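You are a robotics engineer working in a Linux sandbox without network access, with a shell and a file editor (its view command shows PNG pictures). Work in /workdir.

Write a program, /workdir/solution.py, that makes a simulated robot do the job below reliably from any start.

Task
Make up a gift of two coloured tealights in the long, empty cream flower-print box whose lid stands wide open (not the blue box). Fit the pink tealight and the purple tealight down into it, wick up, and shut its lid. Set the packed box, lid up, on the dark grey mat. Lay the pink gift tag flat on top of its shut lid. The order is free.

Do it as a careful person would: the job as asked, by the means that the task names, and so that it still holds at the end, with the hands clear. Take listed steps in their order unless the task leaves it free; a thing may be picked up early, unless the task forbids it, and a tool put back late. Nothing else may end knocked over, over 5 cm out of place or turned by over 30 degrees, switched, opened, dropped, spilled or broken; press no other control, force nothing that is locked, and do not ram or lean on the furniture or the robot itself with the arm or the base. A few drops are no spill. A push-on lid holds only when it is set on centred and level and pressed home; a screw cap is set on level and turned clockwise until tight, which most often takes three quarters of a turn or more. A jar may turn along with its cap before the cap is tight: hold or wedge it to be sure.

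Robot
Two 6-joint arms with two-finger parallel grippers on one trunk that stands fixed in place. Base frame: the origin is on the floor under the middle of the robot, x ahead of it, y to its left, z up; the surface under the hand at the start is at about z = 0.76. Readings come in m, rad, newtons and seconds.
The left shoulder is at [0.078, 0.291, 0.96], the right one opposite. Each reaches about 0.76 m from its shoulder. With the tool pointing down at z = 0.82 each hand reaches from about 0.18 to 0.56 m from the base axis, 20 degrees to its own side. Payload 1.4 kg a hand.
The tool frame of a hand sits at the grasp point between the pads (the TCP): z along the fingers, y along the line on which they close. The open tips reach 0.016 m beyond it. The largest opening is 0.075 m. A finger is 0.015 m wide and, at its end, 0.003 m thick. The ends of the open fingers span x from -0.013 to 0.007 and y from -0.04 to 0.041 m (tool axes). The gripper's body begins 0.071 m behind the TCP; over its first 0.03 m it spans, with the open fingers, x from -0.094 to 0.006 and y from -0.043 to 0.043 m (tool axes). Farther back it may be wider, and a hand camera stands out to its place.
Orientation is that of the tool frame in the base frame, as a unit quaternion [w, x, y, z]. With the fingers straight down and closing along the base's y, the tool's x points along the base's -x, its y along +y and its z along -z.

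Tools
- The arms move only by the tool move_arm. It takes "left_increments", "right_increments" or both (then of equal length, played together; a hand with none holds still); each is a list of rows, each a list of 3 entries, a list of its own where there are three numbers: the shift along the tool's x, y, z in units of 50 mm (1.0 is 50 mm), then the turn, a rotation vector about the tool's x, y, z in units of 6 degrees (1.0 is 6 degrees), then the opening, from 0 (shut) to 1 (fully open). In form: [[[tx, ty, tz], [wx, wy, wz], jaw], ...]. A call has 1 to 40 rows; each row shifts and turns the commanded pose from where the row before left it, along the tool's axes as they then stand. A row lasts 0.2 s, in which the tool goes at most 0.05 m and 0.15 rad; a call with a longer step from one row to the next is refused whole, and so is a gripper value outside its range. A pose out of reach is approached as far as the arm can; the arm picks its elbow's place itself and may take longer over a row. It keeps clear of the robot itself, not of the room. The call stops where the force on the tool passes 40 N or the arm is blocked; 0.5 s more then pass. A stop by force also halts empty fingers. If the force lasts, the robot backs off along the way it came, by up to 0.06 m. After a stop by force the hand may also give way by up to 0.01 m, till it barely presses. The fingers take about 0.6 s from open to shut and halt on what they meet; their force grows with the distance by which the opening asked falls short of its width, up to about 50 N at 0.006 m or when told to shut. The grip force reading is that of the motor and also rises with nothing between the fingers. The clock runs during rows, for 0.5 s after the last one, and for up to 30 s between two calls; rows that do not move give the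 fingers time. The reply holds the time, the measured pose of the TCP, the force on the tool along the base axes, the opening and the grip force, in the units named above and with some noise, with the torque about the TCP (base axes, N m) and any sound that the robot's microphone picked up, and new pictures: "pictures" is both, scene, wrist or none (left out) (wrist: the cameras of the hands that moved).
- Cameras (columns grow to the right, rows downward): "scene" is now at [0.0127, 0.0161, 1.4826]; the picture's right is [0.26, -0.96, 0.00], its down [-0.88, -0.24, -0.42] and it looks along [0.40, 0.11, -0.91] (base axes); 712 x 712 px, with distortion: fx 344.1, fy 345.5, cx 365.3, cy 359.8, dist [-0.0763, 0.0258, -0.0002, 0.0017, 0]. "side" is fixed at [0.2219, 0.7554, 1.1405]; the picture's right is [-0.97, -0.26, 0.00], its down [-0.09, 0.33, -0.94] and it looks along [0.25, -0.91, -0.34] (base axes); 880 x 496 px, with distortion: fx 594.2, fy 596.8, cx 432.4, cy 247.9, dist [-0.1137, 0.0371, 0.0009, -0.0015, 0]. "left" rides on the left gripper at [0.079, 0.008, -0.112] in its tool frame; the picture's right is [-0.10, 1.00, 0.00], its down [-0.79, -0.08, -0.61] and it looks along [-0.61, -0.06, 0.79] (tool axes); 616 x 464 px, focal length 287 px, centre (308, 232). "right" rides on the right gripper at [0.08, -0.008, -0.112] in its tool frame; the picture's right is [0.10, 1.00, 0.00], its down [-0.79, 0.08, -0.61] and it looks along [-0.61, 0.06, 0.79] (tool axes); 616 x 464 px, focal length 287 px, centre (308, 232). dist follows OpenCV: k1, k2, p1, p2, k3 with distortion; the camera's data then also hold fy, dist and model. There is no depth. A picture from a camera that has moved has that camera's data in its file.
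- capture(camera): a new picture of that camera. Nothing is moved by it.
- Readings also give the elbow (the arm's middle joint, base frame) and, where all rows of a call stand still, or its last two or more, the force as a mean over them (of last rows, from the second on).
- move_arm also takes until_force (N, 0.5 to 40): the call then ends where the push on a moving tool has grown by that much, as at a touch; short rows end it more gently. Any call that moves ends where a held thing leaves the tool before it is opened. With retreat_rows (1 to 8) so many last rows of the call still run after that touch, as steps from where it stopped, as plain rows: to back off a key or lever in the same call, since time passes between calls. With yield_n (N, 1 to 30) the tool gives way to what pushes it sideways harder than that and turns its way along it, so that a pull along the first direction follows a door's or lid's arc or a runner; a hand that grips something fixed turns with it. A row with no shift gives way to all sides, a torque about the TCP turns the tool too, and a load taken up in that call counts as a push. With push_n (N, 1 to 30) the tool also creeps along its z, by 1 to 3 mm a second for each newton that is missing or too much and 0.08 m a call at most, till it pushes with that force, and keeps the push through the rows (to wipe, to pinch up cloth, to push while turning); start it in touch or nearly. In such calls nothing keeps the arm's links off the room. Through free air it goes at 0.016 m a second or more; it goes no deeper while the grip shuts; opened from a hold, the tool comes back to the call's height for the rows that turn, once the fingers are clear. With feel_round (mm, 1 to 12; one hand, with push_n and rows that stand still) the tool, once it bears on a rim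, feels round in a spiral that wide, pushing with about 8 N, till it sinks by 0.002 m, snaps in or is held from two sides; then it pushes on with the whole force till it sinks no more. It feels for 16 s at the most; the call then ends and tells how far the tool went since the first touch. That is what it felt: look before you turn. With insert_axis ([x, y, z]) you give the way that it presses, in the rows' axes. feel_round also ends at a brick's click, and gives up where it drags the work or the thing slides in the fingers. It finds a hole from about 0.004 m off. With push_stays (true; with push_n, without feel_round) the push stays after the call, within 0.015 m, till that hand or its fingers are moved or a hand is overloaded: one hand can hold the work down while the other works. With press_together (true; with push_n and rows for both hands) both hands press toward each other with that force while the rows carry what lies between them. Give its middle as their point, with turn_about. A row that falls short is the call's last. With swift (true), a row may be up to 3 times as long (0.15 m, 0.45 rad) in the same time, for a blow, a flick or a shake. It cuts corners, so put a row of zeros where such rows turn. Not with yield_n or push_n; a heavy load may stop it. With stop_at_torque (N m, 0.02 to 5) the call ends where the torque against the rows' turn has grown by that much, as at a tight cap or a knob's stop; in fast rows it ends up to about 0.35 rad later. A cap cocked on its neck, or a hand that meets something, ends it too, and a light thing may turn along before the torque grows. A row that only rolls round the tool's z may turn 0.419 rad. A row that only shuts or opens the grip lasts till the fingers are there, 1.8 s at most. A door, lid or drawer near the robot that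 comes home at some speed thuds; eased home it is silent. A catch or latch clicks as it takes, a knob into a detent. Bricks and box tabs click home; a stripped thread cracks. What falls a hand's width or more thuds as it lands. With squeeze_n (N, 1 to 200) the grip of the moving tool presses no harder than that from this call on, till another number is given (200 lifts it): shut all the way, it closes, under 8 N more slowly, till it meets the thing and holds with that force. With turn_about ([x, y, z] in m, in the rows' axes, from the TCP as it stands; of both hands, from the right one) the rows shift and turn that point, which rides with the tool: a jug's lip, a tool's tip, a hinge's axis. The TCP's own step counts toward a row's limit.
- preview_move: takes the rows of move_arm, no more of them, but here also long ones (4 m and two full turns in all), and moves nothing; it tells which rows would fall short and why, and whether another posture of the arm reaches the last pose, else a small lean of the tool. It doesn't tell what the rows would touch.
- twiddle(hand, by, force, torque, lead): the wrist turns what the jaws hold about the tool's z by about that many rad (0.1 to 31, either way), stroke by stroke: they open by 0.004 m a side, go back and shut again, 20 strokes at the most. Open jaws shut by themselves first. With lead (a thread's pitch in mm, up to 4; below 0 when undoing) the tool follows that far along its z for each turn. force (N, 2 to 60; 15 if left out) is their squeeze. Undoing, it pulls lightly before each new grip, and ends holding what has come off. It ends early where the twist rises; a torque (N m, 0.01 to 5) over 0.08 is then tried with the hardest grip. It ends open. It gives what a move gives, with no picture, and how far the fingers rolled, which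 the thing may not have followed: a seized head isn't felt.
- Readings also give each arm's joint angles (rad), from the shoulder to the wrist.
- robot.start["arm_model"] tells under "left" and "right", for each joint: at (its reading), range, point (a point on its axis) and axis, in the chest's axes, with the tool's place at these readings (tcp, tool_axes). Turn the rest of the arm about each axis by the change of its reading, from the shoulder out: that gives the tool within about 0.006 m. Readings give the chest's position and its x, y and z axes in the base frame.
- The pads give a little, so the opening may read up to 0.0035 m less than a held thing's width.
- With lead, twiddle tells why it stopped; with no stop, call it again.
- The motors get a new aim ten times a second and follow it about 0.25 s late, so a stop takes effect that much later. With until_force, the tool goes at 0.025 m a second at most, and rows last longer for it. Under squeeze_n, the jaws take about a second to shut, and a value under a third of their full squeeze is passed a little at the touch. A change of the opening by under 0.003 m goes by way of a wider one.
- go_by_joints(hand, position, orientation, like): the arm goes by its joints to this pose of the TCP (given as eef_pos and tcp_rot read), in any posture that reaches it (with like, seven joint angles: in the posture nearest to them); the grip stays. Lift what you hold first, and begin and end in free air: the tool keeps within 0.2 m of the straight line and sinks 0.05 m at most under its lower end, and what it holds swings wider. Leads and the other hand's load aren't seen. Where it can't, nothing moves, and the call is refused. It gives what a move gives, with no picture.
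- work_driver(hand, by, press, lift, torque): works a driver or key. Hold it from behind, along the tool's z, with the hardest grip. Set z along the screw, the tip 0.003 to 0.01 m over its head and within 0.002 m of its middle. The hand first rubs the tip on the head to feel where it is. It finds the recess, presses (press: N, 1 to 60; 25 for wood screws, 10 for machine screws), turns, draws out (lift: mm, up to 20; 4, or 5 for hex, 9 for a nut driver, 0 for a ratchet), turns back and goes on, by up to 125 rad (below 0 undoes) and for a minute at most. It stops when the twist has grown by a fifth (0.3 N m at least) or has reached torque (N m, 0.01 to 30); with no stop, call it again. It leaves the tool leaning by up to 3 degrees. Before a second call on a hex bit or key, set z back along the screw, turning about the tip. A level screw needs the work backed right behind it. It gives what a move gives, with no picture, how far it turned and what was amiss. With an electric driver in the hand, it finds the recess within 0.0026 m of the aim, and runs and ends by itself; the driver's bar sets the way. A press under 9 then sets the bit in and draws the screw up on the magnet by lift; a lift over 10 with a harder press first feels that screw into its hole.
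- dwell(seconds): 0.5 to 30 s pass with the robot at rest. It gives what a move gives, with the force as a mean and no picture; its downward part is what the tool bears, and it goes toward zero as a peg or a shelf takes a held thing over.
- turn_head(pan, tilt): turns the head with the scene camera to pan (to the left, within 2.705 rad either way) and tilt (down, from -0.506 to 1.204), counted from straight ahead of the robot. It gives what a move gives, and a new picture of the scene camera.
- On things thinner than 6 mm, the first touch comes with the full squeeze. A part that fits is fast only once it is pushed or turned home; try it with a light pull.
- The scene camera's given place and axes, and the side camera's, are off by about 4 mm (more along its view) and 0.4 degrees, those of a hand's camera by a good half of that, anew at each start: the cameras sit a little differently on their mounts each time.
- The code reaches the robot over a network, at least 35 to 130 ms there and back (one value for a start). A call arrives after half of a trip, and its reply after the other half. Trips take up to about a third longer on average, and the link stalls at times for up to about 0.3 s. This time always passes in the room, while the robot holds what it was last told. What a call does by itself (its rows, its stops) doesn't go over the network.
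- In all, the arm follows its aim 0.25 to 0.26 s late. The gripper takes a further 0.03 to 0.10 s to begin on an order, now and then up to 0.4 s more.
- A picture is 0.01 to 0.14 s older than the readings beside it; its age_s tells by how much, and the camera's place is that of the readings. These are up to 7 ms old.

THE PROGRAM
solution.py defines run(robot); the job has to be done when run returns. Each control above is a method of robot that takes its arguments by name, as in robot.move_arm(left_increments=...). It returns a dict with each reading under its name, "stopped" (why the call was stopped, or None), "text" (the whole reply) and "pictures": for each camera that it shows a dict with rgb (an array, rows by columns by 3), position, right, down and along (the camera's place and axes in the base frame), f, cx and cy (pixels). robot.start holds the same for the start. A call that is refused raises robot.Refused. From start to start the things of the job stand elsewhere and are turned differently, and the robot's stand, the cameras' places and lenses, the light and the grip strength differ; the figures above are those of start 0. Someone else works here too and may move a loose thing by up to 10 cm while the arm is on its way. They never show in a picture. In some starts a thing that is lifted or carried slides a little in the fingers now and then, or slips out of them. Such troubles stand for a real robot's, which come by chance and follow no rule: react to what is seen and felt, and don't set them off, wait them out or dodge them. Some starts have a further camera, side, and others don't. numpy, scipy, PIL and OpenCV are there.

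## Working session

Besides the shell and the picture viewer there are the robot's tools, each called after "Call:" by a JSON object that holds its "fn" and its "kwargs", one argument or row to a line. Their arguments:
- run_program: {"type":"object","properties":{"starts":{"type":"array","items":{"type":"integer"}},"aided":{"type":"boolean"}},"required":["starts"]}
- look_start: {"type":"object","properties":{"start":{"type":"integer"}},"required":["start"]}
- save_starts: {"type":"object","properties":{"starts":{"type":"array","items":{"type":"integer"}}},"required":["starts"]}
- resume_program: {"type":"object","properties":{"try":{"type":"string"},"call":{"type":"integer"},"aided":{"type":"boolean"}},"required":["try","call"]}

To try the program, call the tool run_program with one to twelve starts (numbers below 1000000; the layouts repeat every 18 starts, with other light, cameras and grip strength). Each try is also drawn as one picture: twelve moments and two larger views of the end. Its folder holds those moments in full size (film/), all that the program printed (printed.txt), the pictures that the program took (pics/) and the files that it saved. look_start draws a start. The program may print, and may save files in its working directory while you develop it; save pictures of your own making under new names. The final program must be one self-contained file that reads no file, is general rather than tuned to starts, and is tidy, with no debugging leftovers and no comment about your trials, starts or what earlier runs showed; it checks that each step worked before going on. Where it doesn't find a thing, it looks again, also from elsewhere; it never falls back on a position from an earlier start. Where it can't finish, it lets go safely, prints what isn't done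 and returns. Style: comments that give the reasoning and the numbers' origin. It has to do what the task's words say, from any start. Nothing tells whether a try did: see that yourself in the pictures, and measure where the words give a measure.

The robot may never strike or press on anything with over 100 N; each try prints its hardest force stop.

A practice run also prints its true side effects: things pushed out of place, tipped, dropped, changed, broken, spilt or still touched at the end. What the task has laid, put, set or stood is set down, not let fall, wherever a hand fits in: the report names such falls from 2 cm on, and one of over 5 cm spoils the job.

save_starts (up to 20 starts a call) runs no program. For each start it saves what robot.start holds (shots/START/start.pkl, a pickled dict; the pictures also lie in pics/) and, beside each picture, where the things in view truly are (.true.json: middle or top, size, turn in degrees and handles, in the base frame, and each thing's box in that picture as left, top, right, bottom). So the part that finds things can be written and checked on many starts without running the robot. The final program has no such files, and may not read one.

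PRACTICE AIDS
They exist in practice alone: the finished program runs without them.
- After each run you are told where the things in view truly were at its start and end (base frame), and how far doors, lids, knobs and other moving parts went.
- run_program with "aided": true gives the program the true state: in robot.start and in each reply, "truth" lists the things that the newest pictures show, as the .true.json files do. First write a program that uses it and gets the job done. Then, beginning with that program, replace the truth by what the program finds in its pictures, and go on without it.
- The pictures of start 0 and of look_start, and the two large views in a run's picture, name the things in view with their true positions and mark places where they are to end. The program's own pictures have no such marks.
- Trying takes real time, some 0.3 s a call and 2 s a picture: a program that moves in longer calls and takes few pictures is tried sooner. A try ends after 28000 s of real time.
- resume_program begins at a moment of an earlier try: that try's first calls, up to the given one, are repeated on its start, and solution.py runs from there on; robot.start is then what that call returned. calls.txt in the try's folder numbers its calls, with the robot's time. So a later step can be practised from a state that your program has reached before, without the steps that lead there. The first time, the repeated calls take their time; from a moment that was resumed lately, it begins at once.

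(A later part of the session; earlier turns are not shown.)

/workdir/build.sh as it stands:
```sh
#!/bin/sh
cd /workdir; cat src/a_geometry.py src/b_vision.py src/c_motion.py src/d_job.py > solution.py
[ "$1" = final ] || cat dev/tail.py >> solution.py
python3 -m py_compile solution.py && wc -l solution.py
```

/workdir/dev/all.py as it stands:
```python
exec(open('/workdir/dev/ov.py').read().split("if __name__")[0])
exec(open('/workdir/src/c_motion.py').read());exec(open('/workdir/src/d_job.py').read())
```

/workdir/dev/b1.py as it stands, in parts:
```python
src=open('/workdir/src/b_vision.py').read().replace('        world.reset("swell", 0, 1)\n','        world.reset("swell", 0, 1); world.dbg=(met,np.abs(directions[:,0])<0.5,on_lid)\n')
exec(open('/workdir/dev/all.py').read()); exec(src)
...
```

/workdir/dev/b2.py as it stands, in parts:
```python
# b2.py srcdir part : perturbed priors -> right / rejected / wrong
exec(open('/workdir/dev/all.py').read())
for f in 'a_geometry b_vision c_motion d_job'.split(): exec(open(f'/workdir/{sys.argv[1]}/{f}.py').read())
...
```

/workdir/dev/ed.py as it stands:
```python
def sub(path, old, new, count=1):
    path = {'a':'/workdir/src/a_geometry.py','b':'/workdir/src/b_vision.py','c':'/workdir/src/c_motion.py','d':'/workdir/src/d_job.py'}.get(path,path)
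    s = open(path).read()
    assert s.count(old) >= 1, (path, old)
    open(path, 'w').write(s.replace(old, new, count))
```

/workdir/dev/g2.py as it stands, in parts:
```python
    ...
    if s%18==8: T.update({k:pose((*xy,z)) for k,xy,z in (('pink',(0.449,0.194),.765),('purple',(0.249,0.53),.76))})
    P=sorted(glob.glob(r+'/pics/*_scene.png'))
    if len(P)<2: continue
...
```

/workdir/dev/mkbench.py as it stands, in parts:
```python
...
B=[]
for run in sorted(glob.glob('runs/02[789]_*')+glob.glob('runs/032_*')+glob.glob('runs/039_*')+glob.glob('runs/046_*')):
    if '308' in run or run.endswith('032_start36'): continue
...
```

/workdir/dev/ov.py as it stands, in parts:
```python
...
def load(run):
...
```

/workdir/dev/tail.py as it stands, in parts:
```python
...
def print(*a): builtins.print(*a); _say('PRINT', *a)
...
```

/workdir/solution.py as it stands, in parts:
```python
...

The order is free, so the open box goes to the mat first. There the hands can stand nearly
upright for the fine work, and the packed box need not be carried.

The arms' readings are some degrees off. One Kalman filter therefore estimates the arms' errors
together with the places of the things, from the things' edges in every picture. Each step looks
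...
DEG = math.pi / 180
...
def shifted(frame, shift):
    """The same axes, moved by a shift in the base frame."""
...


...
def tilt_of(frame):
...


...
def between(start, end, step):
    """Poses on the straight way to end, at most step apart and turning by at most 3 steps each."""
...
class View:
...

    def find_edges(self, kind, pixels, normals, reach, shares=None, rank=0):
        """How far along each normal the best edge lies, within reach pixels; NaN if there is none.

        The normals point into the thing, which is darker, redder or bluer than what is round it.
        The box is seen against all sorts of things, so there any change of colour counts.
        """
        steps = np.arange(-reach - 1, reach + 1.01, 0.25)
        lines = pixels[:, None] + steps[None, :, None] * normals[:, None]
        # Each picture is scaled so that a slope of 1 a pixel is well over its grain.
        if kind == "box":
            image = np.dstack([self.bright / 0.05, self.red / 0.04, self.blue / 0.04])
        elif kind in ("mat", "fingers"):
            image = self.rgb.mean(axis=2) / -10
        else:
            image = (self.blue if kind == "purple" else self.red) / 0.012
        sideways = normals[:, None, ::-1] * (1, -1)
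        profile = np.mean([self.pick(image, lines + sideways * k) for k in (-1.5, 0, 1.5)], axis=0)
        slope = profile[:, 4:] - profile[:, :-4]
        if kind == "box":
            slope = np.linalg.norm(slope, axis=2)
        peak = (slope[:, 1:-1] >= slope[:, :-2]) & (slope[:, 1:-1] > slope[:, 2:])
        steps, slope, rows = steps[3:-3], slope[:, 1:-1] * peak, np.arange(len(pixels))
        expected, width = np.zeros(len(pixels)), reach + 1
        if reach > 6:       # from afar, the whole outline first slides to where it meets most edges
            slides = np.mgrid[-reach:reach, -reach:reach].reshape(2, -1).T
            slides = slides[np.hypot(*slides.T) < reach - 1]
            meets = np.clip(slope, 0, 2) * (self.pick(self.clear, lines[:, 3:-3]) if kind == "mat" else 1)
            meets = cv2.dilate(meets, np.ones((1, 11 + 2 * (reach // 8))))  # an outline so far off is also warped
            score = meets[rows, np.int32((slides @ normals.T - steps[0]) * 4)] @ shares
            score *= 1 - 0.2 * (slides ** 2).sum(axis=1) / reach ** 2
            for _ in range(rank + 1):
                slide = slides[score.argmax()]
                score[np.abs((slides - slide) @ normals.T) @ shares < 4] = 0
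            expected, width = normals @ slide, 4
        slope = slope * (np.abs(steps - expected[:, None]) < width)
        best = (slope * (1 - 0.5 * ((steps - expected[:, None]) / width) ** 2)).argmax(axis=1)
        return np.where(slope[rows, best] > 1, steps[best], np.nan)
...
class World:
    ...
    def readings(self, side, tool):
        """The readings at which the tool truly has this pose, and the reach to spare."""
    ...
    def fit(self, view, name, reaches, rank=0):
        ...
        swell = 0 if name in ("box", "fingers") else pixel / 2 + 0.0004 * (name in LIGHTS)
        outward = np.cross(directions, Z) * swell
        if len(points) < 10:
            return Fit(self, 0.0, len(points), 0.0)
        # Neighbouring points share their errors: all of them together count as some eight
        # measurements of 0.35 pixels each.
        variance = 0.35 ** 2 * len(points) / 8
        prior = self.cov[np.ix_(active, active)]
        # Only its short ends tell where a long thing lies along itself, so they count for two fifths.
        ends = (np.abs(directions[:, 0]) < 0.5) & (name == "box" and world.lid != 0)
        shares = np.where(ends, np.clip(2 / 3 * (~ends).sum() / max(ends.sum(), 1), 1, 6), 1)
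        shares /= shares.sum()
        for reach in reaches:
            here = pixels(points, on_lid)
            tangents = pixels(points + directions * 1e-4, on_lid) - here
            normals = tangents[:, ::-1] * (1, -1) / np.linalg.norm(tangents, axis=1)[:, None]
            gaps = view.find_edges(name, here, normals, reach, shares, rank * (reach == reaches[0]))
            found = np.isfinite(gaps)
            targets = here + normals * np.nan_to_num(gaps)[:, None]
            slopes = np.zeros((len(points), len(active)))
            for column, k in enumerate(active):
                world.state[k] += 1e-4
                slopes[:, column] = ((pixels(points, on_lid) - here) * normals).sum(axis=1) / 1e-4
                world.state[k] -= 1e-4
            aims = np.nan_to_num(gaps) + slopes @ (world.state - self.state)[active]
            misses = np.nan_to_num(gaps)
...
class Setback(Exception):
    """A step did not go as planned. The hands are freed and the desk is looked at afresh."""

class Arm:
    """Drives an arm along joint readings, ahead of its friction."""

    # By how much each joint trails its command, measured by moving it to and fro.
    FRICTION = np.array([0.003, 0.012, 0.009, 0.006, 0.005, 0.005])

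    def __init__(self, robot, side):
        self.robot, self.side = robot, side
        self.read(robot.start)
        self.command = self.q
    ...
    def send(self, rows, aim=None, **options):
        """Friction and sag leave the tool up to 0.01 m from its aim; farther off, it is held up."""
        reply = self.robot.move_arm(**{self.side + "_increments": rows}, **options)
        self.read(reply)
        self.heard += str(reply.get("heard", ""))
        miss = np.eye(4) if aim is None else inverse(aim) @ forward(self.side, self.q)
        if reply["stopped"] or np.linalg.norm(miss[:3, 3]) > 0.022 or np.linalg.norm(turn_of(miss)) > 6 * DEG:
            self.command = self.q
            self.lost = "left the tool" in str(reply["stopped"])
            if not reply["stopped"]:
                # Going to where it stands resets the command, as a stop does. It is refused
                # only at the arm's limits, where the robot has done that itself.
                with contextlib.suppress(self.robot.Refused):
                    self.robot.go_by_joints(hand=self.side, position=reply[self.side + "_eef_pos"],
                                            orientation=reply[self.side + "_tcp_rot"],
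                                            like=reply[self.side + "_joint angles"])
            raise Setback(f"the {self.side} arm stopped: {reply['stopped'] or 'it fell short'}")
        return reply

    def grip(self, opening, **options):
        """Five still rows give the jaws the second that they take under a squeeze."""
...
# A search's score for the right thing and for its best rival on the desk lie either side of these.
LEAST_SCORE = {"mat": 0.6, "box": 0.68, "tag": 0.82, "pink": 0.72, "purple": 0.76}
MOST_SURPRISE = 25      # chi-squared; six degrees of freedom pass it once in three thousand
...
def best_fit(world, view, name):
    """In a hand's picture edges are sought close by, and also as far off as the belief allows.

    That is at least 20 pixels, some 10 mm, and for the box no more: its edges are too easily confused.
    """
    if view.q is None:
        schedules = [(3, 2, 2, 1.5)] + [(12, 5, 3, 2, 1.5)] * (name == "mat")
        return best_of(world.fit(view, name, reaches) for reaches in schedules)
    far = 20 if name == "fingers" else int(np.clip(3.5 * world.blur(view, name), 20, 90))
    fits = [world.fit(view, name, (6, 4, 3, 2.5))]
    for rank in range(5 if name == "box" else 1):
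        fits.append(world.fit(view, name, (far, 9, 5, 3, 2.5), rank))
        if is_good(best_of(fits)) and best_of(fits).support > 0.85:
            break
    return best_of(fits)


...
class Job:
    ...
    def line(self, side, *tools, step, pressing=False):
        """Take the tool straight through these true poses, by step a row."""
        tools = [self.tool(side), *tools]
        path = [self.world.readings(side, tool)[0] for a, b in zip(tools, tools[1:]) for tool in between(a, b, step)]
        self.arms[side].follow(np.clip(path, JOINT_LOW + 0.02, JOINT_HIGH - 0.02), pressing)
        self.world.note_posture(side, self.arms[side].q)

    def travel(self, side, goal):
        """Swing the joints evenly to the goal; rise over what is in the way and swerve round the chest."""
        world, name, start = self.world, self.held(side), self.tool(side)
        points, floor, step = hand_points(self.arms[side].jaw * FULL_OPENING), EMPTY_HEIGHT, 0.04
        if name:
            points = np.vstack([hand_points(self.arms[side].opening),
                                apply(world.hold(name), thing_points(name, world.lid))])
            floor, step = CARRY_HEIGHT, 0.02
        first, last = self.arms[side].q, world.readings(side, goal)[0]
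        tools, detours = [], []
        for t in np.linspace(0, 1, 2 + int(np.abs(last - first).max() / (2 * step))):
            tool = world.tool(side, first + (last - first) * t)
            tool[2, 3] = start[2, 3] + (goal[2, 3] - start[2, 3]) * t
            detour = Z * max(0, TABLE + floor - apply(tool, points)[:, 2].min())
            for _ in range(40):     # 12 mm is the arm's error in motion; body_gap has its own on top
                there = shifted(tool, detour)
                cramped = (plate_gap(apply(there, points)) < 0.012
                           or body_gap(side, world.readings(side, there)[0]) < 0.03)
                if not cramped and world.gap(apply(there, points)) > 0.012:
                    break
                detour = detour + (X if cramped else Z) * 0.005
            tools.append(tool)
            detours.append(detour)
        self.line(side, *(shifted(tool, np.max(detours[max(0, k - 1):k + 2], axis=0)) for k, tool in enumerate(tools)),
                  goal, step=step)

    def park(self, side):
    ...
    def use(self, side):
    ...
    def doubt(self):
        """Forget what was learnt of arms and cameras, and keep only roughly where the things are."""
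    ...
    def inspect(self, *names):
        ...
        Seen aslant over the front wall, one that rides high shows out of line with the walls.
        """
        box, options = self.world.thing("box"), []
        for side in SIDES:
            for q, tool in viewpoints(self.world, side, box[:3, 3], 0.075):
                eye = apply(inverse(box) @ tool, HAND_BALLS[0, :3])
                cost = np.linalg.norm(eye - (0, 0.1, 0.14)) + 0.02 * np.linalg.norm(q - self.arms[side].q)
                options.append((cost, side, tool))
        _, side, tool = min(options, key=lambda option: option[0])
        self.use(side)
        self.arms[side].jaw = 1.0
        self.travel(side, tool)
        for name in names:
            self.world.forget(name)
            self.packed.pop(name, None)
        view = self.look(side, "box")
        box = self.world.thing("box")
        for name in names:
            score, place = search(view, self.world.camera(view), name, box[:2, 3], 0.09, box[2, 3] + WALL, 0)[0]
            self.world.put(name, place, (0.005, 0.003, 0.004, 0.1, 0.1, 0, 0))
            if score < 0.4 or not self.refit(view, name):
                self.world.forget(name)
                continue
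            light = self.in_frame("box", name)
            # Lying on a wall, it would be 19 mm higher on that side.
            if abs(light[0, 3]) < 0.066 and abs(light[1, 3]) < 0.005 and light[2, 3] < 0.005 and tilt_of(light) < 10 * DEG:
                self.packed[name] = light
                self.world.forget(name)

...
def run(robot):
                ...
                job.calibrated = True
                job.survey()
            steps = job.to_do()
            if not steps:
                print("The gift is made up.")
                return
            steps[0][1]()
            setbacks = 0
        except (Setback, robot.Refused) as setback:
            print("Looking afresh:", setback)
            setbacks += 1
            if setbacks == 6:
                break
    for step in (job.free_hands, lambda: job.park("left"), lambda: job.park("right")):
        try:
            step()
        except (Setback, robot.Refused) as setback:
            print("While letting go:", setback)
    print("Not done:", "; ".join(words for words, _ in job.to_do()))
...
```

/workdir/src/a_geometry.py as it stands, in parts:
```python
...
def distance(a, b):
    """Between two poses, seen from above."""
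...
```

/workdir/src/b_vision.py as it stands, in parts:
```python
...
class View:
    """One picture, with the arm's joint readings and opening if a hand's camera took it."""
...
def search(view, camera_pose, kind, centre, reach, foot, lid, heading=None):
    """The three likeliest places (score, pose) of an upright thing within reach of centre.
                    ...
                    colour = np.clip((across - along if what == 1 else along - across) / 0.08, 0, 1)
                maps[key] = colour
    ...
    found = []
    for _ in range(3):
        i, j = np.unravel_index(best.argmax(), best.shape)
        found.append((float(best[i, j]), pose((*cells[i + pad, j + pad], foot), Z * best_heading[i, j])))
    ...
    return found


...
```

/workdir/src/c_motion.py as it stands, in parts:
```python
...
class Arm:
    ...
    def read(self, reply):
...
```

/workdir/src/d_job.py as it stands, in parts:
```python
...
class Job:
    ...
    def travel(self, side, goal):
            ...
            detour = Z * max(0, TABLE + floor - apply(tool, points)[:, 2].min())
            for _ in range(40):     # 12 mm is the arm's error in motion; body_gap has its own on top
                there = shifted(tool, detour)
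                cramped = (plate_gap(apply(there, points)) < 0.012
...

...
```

```bash
cd /workdir && for s in 310 313 317; do echo "## $s"; grep -B4 "PRINT Looking" runs/048_start$s/out.txt | cut -c1-150| tail -3; done; echo; grep -B12 -A14 "PRINT Looking" runs/048_start318/out.txt | grep -v "search\| mat " | cut -c1-170; echo '## 320'; grep "== take\|== put\|!!" runs/048_start320/out.txt | cut -c1-120
```

```text
## 310
      fit 48 right pink 0.11/27 s47 d [18.8 23.2  0.8] at [480.4 -51.1 764.9] tilt 0.0 truth-est [31.6 10.1  0.1] tilt 0 BAD
      fit 48 right pink 0.41/27 s31 d [16.9  4.1 19.2] at [478.5 -70.2 783.3] tilt 15.0 truth-est [ 33.5  29.2 -18.3] tilt 0 BAD
PRINT Looking afresh: the pink is not where it was
## 313
      fit 46 right pink 0.00/32 s0 d [0. 0. 0.] at [511.3 -65.5 763.6] tilt 0.0 truth-est [27.7 42.5  1.4] tilt 0 BAD
      fit 46 right pink 0.00/32 s0 d [0. 0. 0.] at [511.3 -65.5 763.6] tilt 1.3 truth-est [27.7 42.5  1.4] tilt 0 BAD
PRINT Looking afresh: the pink is not where it was
## 317
      fit 67 left purple 0.00/32 s0 d [0. 0. 0.] at [410.8 277.5 758.7] tilt 0.0 truth-est [-40.8  89.5   1.3] tilt 0 BAD
      fit 67 left purple 0.00/32 s0 d [0. 0. 0.] at [410.8 277.5 758.7] tilt 0.9 truth-est [-40.8  89.5   1.3] tilt 0 BAD
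PRINT Looking afresh: the purple is not where it was

== take left tag lean 0 at [-0.  0. 16.] call 96
   97 line l to [ 307.5 -112.5  835.7] err [ 1.7 -1.2 -0. ] rot [-0.5 -0.2  0.2] f [0.5, -0.9, 2.5] w 0.0661
      fit 98 left box 0.64/33 s1 d [ 0.  -0.  -0.1] at [338.9 153.6 768.7] tilt 0.0 yaw 149.9 lid 0 truth-est [ 6.1 -0.6  0.3] tilt 0 BAD
      fit 98 left tag 1.00/44 s1 d [-0.1 -0.1 -0. ] at [ 307.5 -112.8  759.7] tilt 0.7 yaw 34.2 truth-est [4.5 0.8 0.3] tilt 0
   99 line l to [ 307.3 -112.6  797.7] err [ 1.2 -0.2  0.6] rot [-0.3 -0.3  0. ] f [0.8, 0.2, 2.0] w 0.0661
      fit 100 left box 0.54/28 s1 d [ 0.1  0.  -0.2] at [338.9 153.7 768.5] tilt 0.1 yaw 149.7 lid 0 truth-est [ 6.1 -0.7  0.5] tilt 0 BAD
      fit 100 left tag 1.00/44 s2 d [-0. -0. -0.] at [ 307.4 -112.8  759.7] tilt 0.7 yaw 34.0 truth-est [4.6 0.8 0.3] tilt 0
   101 line l to [ 307.3 -112.6  797.7] err [ 0.2  1.7 -1.6] rot [0.6 0.3 0.3] f [-4.0, 6.2, -0.5] w 0.0661
   102 line l to [ 307.3 -112.6  797.7] err [-0.8  0.4 -2. ] rot [ 0.3  0.  -0.1] f [0.4, -1.3, -0.4] w 0.0661
   103 line l to [ 307.3 -112.6  771.7] err [ 0.1 -0.9  6. ] rot [-0.2 -0.1 -0.2] f [-0.3, 0.9, 4.6] w 0.0663
   104 grip (0,) -> 0.0 moved [-3.   1.5  0.6] f [-1.0, 1.5, 2.9]
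PRINT Looking afresh: the tag is not between the fingers
   105 grip (0.012,) -> 0.0119 moved [ 1.3 -2.5  0.3] f [0.2, -0.1, 3.3]
== survey [] call 105 t=289
   106 line l to [152.3 553.7 976. ] err [ 4.2  0.6 -0.1] rot [ 0.2 -0.  -0.4] f [2.1, 2.8, 0.9] w 0.0119
      fit 107 scene box 0.84/100 s0 d [ 0.1 -0.   0. ] at [338.9 153.6 768.8] tilt 0.1 yaw 149.8 lid 0 truth-est [ 6.1 -0.6  0.2] tilt 0
      fit 107 scene box 0.44/100 s0 d [ 4.3 -6.5 -0.3] at [344.5 159.1 768.8] tilt 0.2 yaw 139.0 lid 0 truth-est [ 0.5 -6.1  0.2] tilt 0 BAD
      fit 107 scene box 0.35/100 s0 d [ 0.7 -2.8 -0.1] at [326.  174.7 769. ] tilt 0.2 yaw 139.4 lid 0 truth-est [ 19.  -21.7   0. ] tilt 0 BAD
      fit 107 scene box 0.60/100 s0 d [-1.7 -3.4  0. ] at [340.  154.7 769.1] tilt 0.4 yaw 146.8 lid 0 truth-est [ 5.  -1.7 -0.1] tilt 0 BAD
      fit 107 scene box 0.83/100 s1 d [0.2 0.1 0.7] at [339.1 153.8 769.8] tilt 1.2 yaw 149.7 lid 0 truth-est [ 5.9 -0.8 -0.8] tilt 0
      fit 107 scene tag 1.00/44 s0 d [ 3.  -7.1  0.1] at [ 310.5 -119.9  762.6] tilt 0.1 yaw 33.6 truth-est [ 5.5 -0.1 -2.6] tilt 0
== lay_tag [] call 107 t=297
== take left tag lean 0 at [-0.  0. 16.] call 107
   108 line l to [ 310.5 -119.9  838.6] err [ 1.5 -2.1  4.4] rot [-0.7 -0.   0. ] f [1.9, -2.5, 2.7] w 0.0656
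## 320
== take left box lean 15 at [-80.5  -1.7  22.5] call 21
== put left box call 31
== take right pink lean 20 at [-4.  0. 22.] call 43
== put right pink call 52
== take left purple lean 15 at [-3.1  0.  22.5] call 64
== put left purple call 73
   !! 95 click None
== take right tag lean 0 at [-0.  0. 16.] call 98
== put right tag call 107
   !! 108 None stopped in row 15 (right hand): the held thing left the tool; the commanded pose is now the measured one
== take left tag lean 0 at [-0.  0. 16.] call 113
== put left tag call 121
   !! 122 None stopped in row 20 (left hand): the held thing left the tool; the commanded pose is now the measured one
```

```bash
cd /workdir && grep -h "search mat" runs/0[2-4]*_start{8,26,44,314,278,260,242,224,206}/out.txt 2>/dev/null | awk '{print $3}' | cut -d@ -f1 | sort | uniq -c | head; ls shots | wc -l; awk 'length>115{print FILENAME": "FNR": "length}' src/*.py; sed -n 258,316p src/b_vision.py
```

```text
      4 0.61
      1 0.62
      1 0.89
      1 0.90
      1 0.91
98
src/d_job.py: 72: 117
src/d_job.py: 99: 119
src/d_job.py: 481: 123

def search(view, camera_pose, kind, centre, reach, foot, lid, heading=None):
    """The three likeliest places (score, pose) of an upright thing within reach of centre.

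    If a heading is given, the thing is turned by 45 degrees from it at most.

    The picture is laid out flat at the heights of the thing's template points; the template is
    then tried at every cell and heading. Coloured things are that colour inside and not round
    about. The box is its long edges, and a flap of plain cream card, which no other box has.
    """
    step, margin = (0.0025 if reach > 0.2 else 0.0015), 0.11
    pad = round(margin / step)
    size = 2 * round(reach / step) + 1
    ticks = (np.arange(size + 2 * pad) - pad - size // 2) * step
    cells = np.dstack(np.meshgrid(centre[0] + ticks, centre[1] + ticks, indexing="ij"))
    like, layers = view.likeness(kind), {}

    def layer(height):
        if height not in layers:
            pixels = view.project(camera_pose, np.dstack([cells, np.full(cells.shape[:2], foot + height)]))
            grey = cv2.GaussianBlur(view.pick(view.bright, pixels), (0, 0), 0.6)
            seen = cv2.erode(view.pick(view.clear, pixels), np.ones((5, 5)))
            colour = view.flowers(pixels, step) if kind == "box" and not lid else view.pick(like, pixels)
            if kind in LIGHTS:      # the tag's end, cut off by a finger or the frame, must not pass for a disc
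                colour = np.maximum(colour, 0.5 * (1 - view.pick(view.clear, pixels)))
            layers[height] = colour, [g * seen for g in np.gradient(grey)]
        return layers[height]

    template = []       # point, what counts there (0: colour, 1: edge along x, 2: along y), weight
    if kind == "box" and lid:
        end, side, tip = BOX[0] / 2, BOX[1] / 2, apply(lid_frame(lid), Y * LID_WIDTH)
        flap = apply(lid_frame(lid), (0, LID_WIDTH, -FLAP))
        for x in np.linspace(-0.072, 0.072, 10):
            template += [(point + X * x, 1, 0.015) for point in (Y * side + Z * BOX[2], tip, flap)]
            template += [(X * x + HINGE, 1, 0.005), (X * x + (tip + flap) / 2, 0, 0.02)]
        for x in (-end, end):
            template += [((x, y, BOX[2]), 2, 0.03) for y in (-0.01, 0.002, 0.014)]
            template += [(X * x + (tip + flap) / 2, 2, 0.06), (X * x * 1.15 + (tip + flap) / 2, 0, -0.06)]
            template += [(point + X * x * 1.15, 1, -0.03) for point in (Y * side + Z * BOX[2], tip)]
        headings = np.arange(0, 360, 3) * DEG
    elif kind in LIGHTS:
        for a in np.arange(12) * 30 * DEG:
            template += [((r * math.cos(a), r * math.sin(a), LIGHT_HEIGHT), 0, weight / 12)
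                         for r, weight in ((0.007, 0.4), (0.0135, 0.6), (0.025, -1.3))]
        headings = [0.0]
    else:
        length, width, height = {"mat": MAT, "tag": TAG, "box": SHUT_BOX}[kind]
        for grow, weight in ((-0.016, 0.35), (-0.005, 0.65), (0.006, -1.0)):
            corners = np.array([(1, -1), (1, 1), (-1, 1), (-1, -1)]) * (length / 2 + grow, width / 2 + grow)
            corners = np.column_stack([corners, [height] * 4])
            ring = sample_edges([(a, b, False) for a, b in zip(corners, np.roll(corners, -1, axis=0))], 0.02)[0]
            template += [(point, 0, weight / len(ring)) for point in ring]
        headings = np.arange(0, 180, 4) * DEG
    if heading is not None and kind in ("mat", "box"):
        headings = heading + np.arange(-45, 46, 3) * DEG

    best, best_heading = np.full((size, size), -1, np.float32), np.zeros((size, size))
    for heading in headings:
        cos, sin, maps = math.cos(heading), math.sin(heading), {}
```

```bash
cd /workdir && cat > dev/t_mat.py <<'EOF'
src=open('/workdir/src/b_vision.py').read().replace('for _ in range(3):\n        i, j','for _ in range(40):\n        i, j')
exec(open('/workdir/dev/all.py').read());exec(src)
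import re
out=[]
for run in sorted(glob.glob('runs/04[68]_*')+glob.glob('runs/032_*')):
    p=sorted(glob.glob(run+'/pics/*_scene.png'))[1]
    pic=json.load(open(p[:-4]+'.json'));pic['rgb']=cv2.imread(p)[...,::-1];v=View('scene',pic)
    r=search(v,v.given,'mat',(0.42,0),0.62,0.7625,0)
    riv=[(round(s,2),np.round(P[:2,3],2).tolist()) for s,P in r if distance(P,r[0][1])>0.1][:1]
    out.append(f"{r[0][0]:.2f}/{riv[0][0] if riv else 0}")
print(' '.join(out))
EOF
python3 dev/t_mat.py
```

```text
0.99/0.47 1.00/0.5 1.00/0.48 0.81/0.48 1.00/0.45 1.00/0.44 1.00/0.5 1.00/0.48 0.61/0.43 1.00/0.49 1.00/0.52 1.00/0.42 1.00/0.53 1.00/0.51 1.00/0.49 1.00/0.49 0.77/0.48 0.99/0.49 1.00/0.49 1.00/0.47 1.00/0.51 0.82/0.47 1.00/0.49 1.00/0.5 1.00/0.51 1.00/0.49 1.00/0.5 1.00/0.51 1.00/0.48 0.61/0.36 1.00/0.54 1.00/0.48 1.00/0.48 1.00/0.5 1.00/0.5 1.00/0.53
```

```bash
cd /workdir && python3 - <<'EOF'
exec(open('/workdir/dev/ed.py').read())
sub('d','"mat": 0.6,','"mat": 0.57,')
sub('a','''The order is free, so the open box goes to the mat first. There the hands can stand nearly
upright for the fine work, and the packed box need not be carried.
''','''The order is free, so the open box goes to the mat first. There the hands can stand nearly
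upright for the fine work, and the packed box need not be carried. Only where the mat is too
near the chest is the box packed on the bare desk and then set on the mat.
''')
sub('c','''class Arm:
''','''class Slip(Setback):
    """The held thing has left the fingers. That comes by chance, and is no fault of belief or grip."""


class Arm:
''')
sub('c','''            raise Setback(f"the {self.side} arm stopped: {reply['stopped'] or 'it fell short'}")
''','''            words = f"the {self.side} arm stopped: {reply['stopped'] or 'it fell short'}"
            raise Slip(words) if self.lost else Setback(words)
''')
sub('d','''        except (Setback, robot.Refused) as setback:
            print("Looking afresh:", setback)
''','''        except Slip as slip:
            print("Looking afresh:", slip)
            job.tried, setbacks = [], 0
        except (Setback, robot.Refused) as setback:
            print("Looking afresh:", setback)
''')
sub('d','''    That is at least 20 pixels, some 10 mm, and for the box no more: its edges are too easily confused.
''','''    That is at least 20 pixels, some 10 mm. The box's parallel edges are easily confused, so there
    the next best matches are tried too, until one leaves no doubt.
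''')
sub('d','''        path = [self.world.readings(side, tool)[0] for a, b in zip(tools, tools[1:]) for tool in between(a, b, step)]
''','''        path = [self.world.readings(side, tool)[0]
                for a, b in zip(tools, tools[1:]) for tool in between(a, b, step)]
''')
sub('d','''        self.line(side, *(shifted(tool, np.max(detours[max(0, k - 1):k + 2], axis=0)) for k, tool in enumerate(tools)),
                  goal, step=step)
''','''        # A detour also holds for its neighbours, so that the line between two poses cuts no corner.
        tools = [shifted(tool, np.max(detours[max(0, k - 1):k + 2], axis=0)) for k, tool in enumerate(tools)]
        self.line(side, *tools, goal, step=step)
''')
sub('d','''            # Lying on a wall, it would be 19 mm higher on that side.
            if abs(light[0, 3]) < 0.066 and abs(light[1, 3]) < 0.005 and light[2, 3] < 0.005 and tilt_of(light) < 10 * DEG:
''','''            # Within the walls and level on the floor; lying on a wall, that side would be 19 mm higher.
            if np.all(np.abs(light[:3, 3]) < (0.066, 0.005, 0.005)) and tilt_of(light) < 10 * DEG:
''')
sub('d','''        _, side, tool = min(options, key=lambda option: option[0])
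        self.use(side)
        self.arms[side].jaw = 1.0
''','''        if not options:
            raise Setback("no hand can look into the box")
        _, side, tool = min(options, key=lambda option: option[0])
        self.use(side)
        self.arms[side].jaw = 1.0
''')
sub('b','''        The box is seen against all sorts of things, so there any change of colour counts.
        """''','''        The box is seen against all sorts of things, so there any change of colour counts.
        From afar, the whole outline first slides to where it meets most edges, each point counting
        by its share; rank 1 takes the second best slide, and so on.
        """''')
sub('b','''        if reach > 6:       # from afar, the whole outline first slides to where it meets most edges
''','''        if reach > 6:
''')
sub('b','def find_edges(self, kind, pixels, normals, reach, shares=None, rank=0):','def find_edges(self, kind, pixels, normals, reach, shares=None, rank=0):')
sub('b','''            meets = cv2.dilate(meets, np.ones((1, 11 + 2 * (reach // 8))))  # an outline so far off is also warped
''','''            meets = cv2.dilate(meets, np.ones((1, 11 + 2 * (reach // 8))))  # so far off, it is also warped
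''')
sub('b','''        # Only its short ends tell where a long thing lies along itself, so they count for two fifths.
''','''        # Only its short ends tell where the open box lies along itself, so they count for two fifths.
''')
sub('b','''            gaps = view.find_edges(name, here, normals, reach, shares, rank * (reach == reaches[0]))
''','''            gaps = view.find_edges(name, here, normals, reach, shares, rank if reach == reaches[0] else 0)
''')
EOF
./build.sh final; python3 -m pyflakes solution.py 2>&1 | head; grep -n -B3 "^# -----------" solution.py | grep -A3 -B1 '^[0-9]*-[^#]' | head -40; awk 'length>115{print FILENAME": "FNR": "length}' solution.py; ./build.sh
```

```text
1720 solution.py
python3.13: No module named pyflakes
58-                       (-0.007, 0.033, -0.012, 0.046), (-0.007, -0.033, -0.012, 0.046)])
59-
60-
61:# ---------------------------------------------------------------------------------------------
--
63:# ---------------------------------------------------------------------------------------------
--
190-    return pose(reply[side + "_eef_pos"], np.array(axis) * 2 * math.atan2(size, w) / max(size, 1e-9))
191-
192-
193:# ---------------------------------------------------------------------------------------------
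--
195:# ---------------------------------------------------------------------------------------------
--
530-    return found
531-
532-
533:# ---------------------------------------------------------------------------------------------
--
535:# ---------------------------------------------------------------------------------------------
--
804-            self.state[k] -= 1e-4
805-        return math.sqrt(np.trace(slopes @ self.cov @ slopes.T))
806-
807:# ---------------------------------------------------------------------------------------------
808-# Moving one arm
809:# ---------------------------------------------------------------------------------------------
--
881-            self.command = self.q + np.clip((self.command - self.q + lead) / 2, -limit, limit)
882-
883-
884:# ---------------------------------------------------------------------------------------------
--
886:# ---------------------------------------------------------------------------------------------
--
1108-    return found
1109-
1110-
1111:# ---------------------------------------------------------------------------------------------
1780 solution.py
```

```bash
cd /workdir && sed -i '1s/^$/\n/' src/c_motion.py && head -4 src/c_motion.py | cat -A | cut -c1-30 && ./build.sh
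```

```text
$
$
# ----------------------------
# Moving one arm$
1781 solution.py
```

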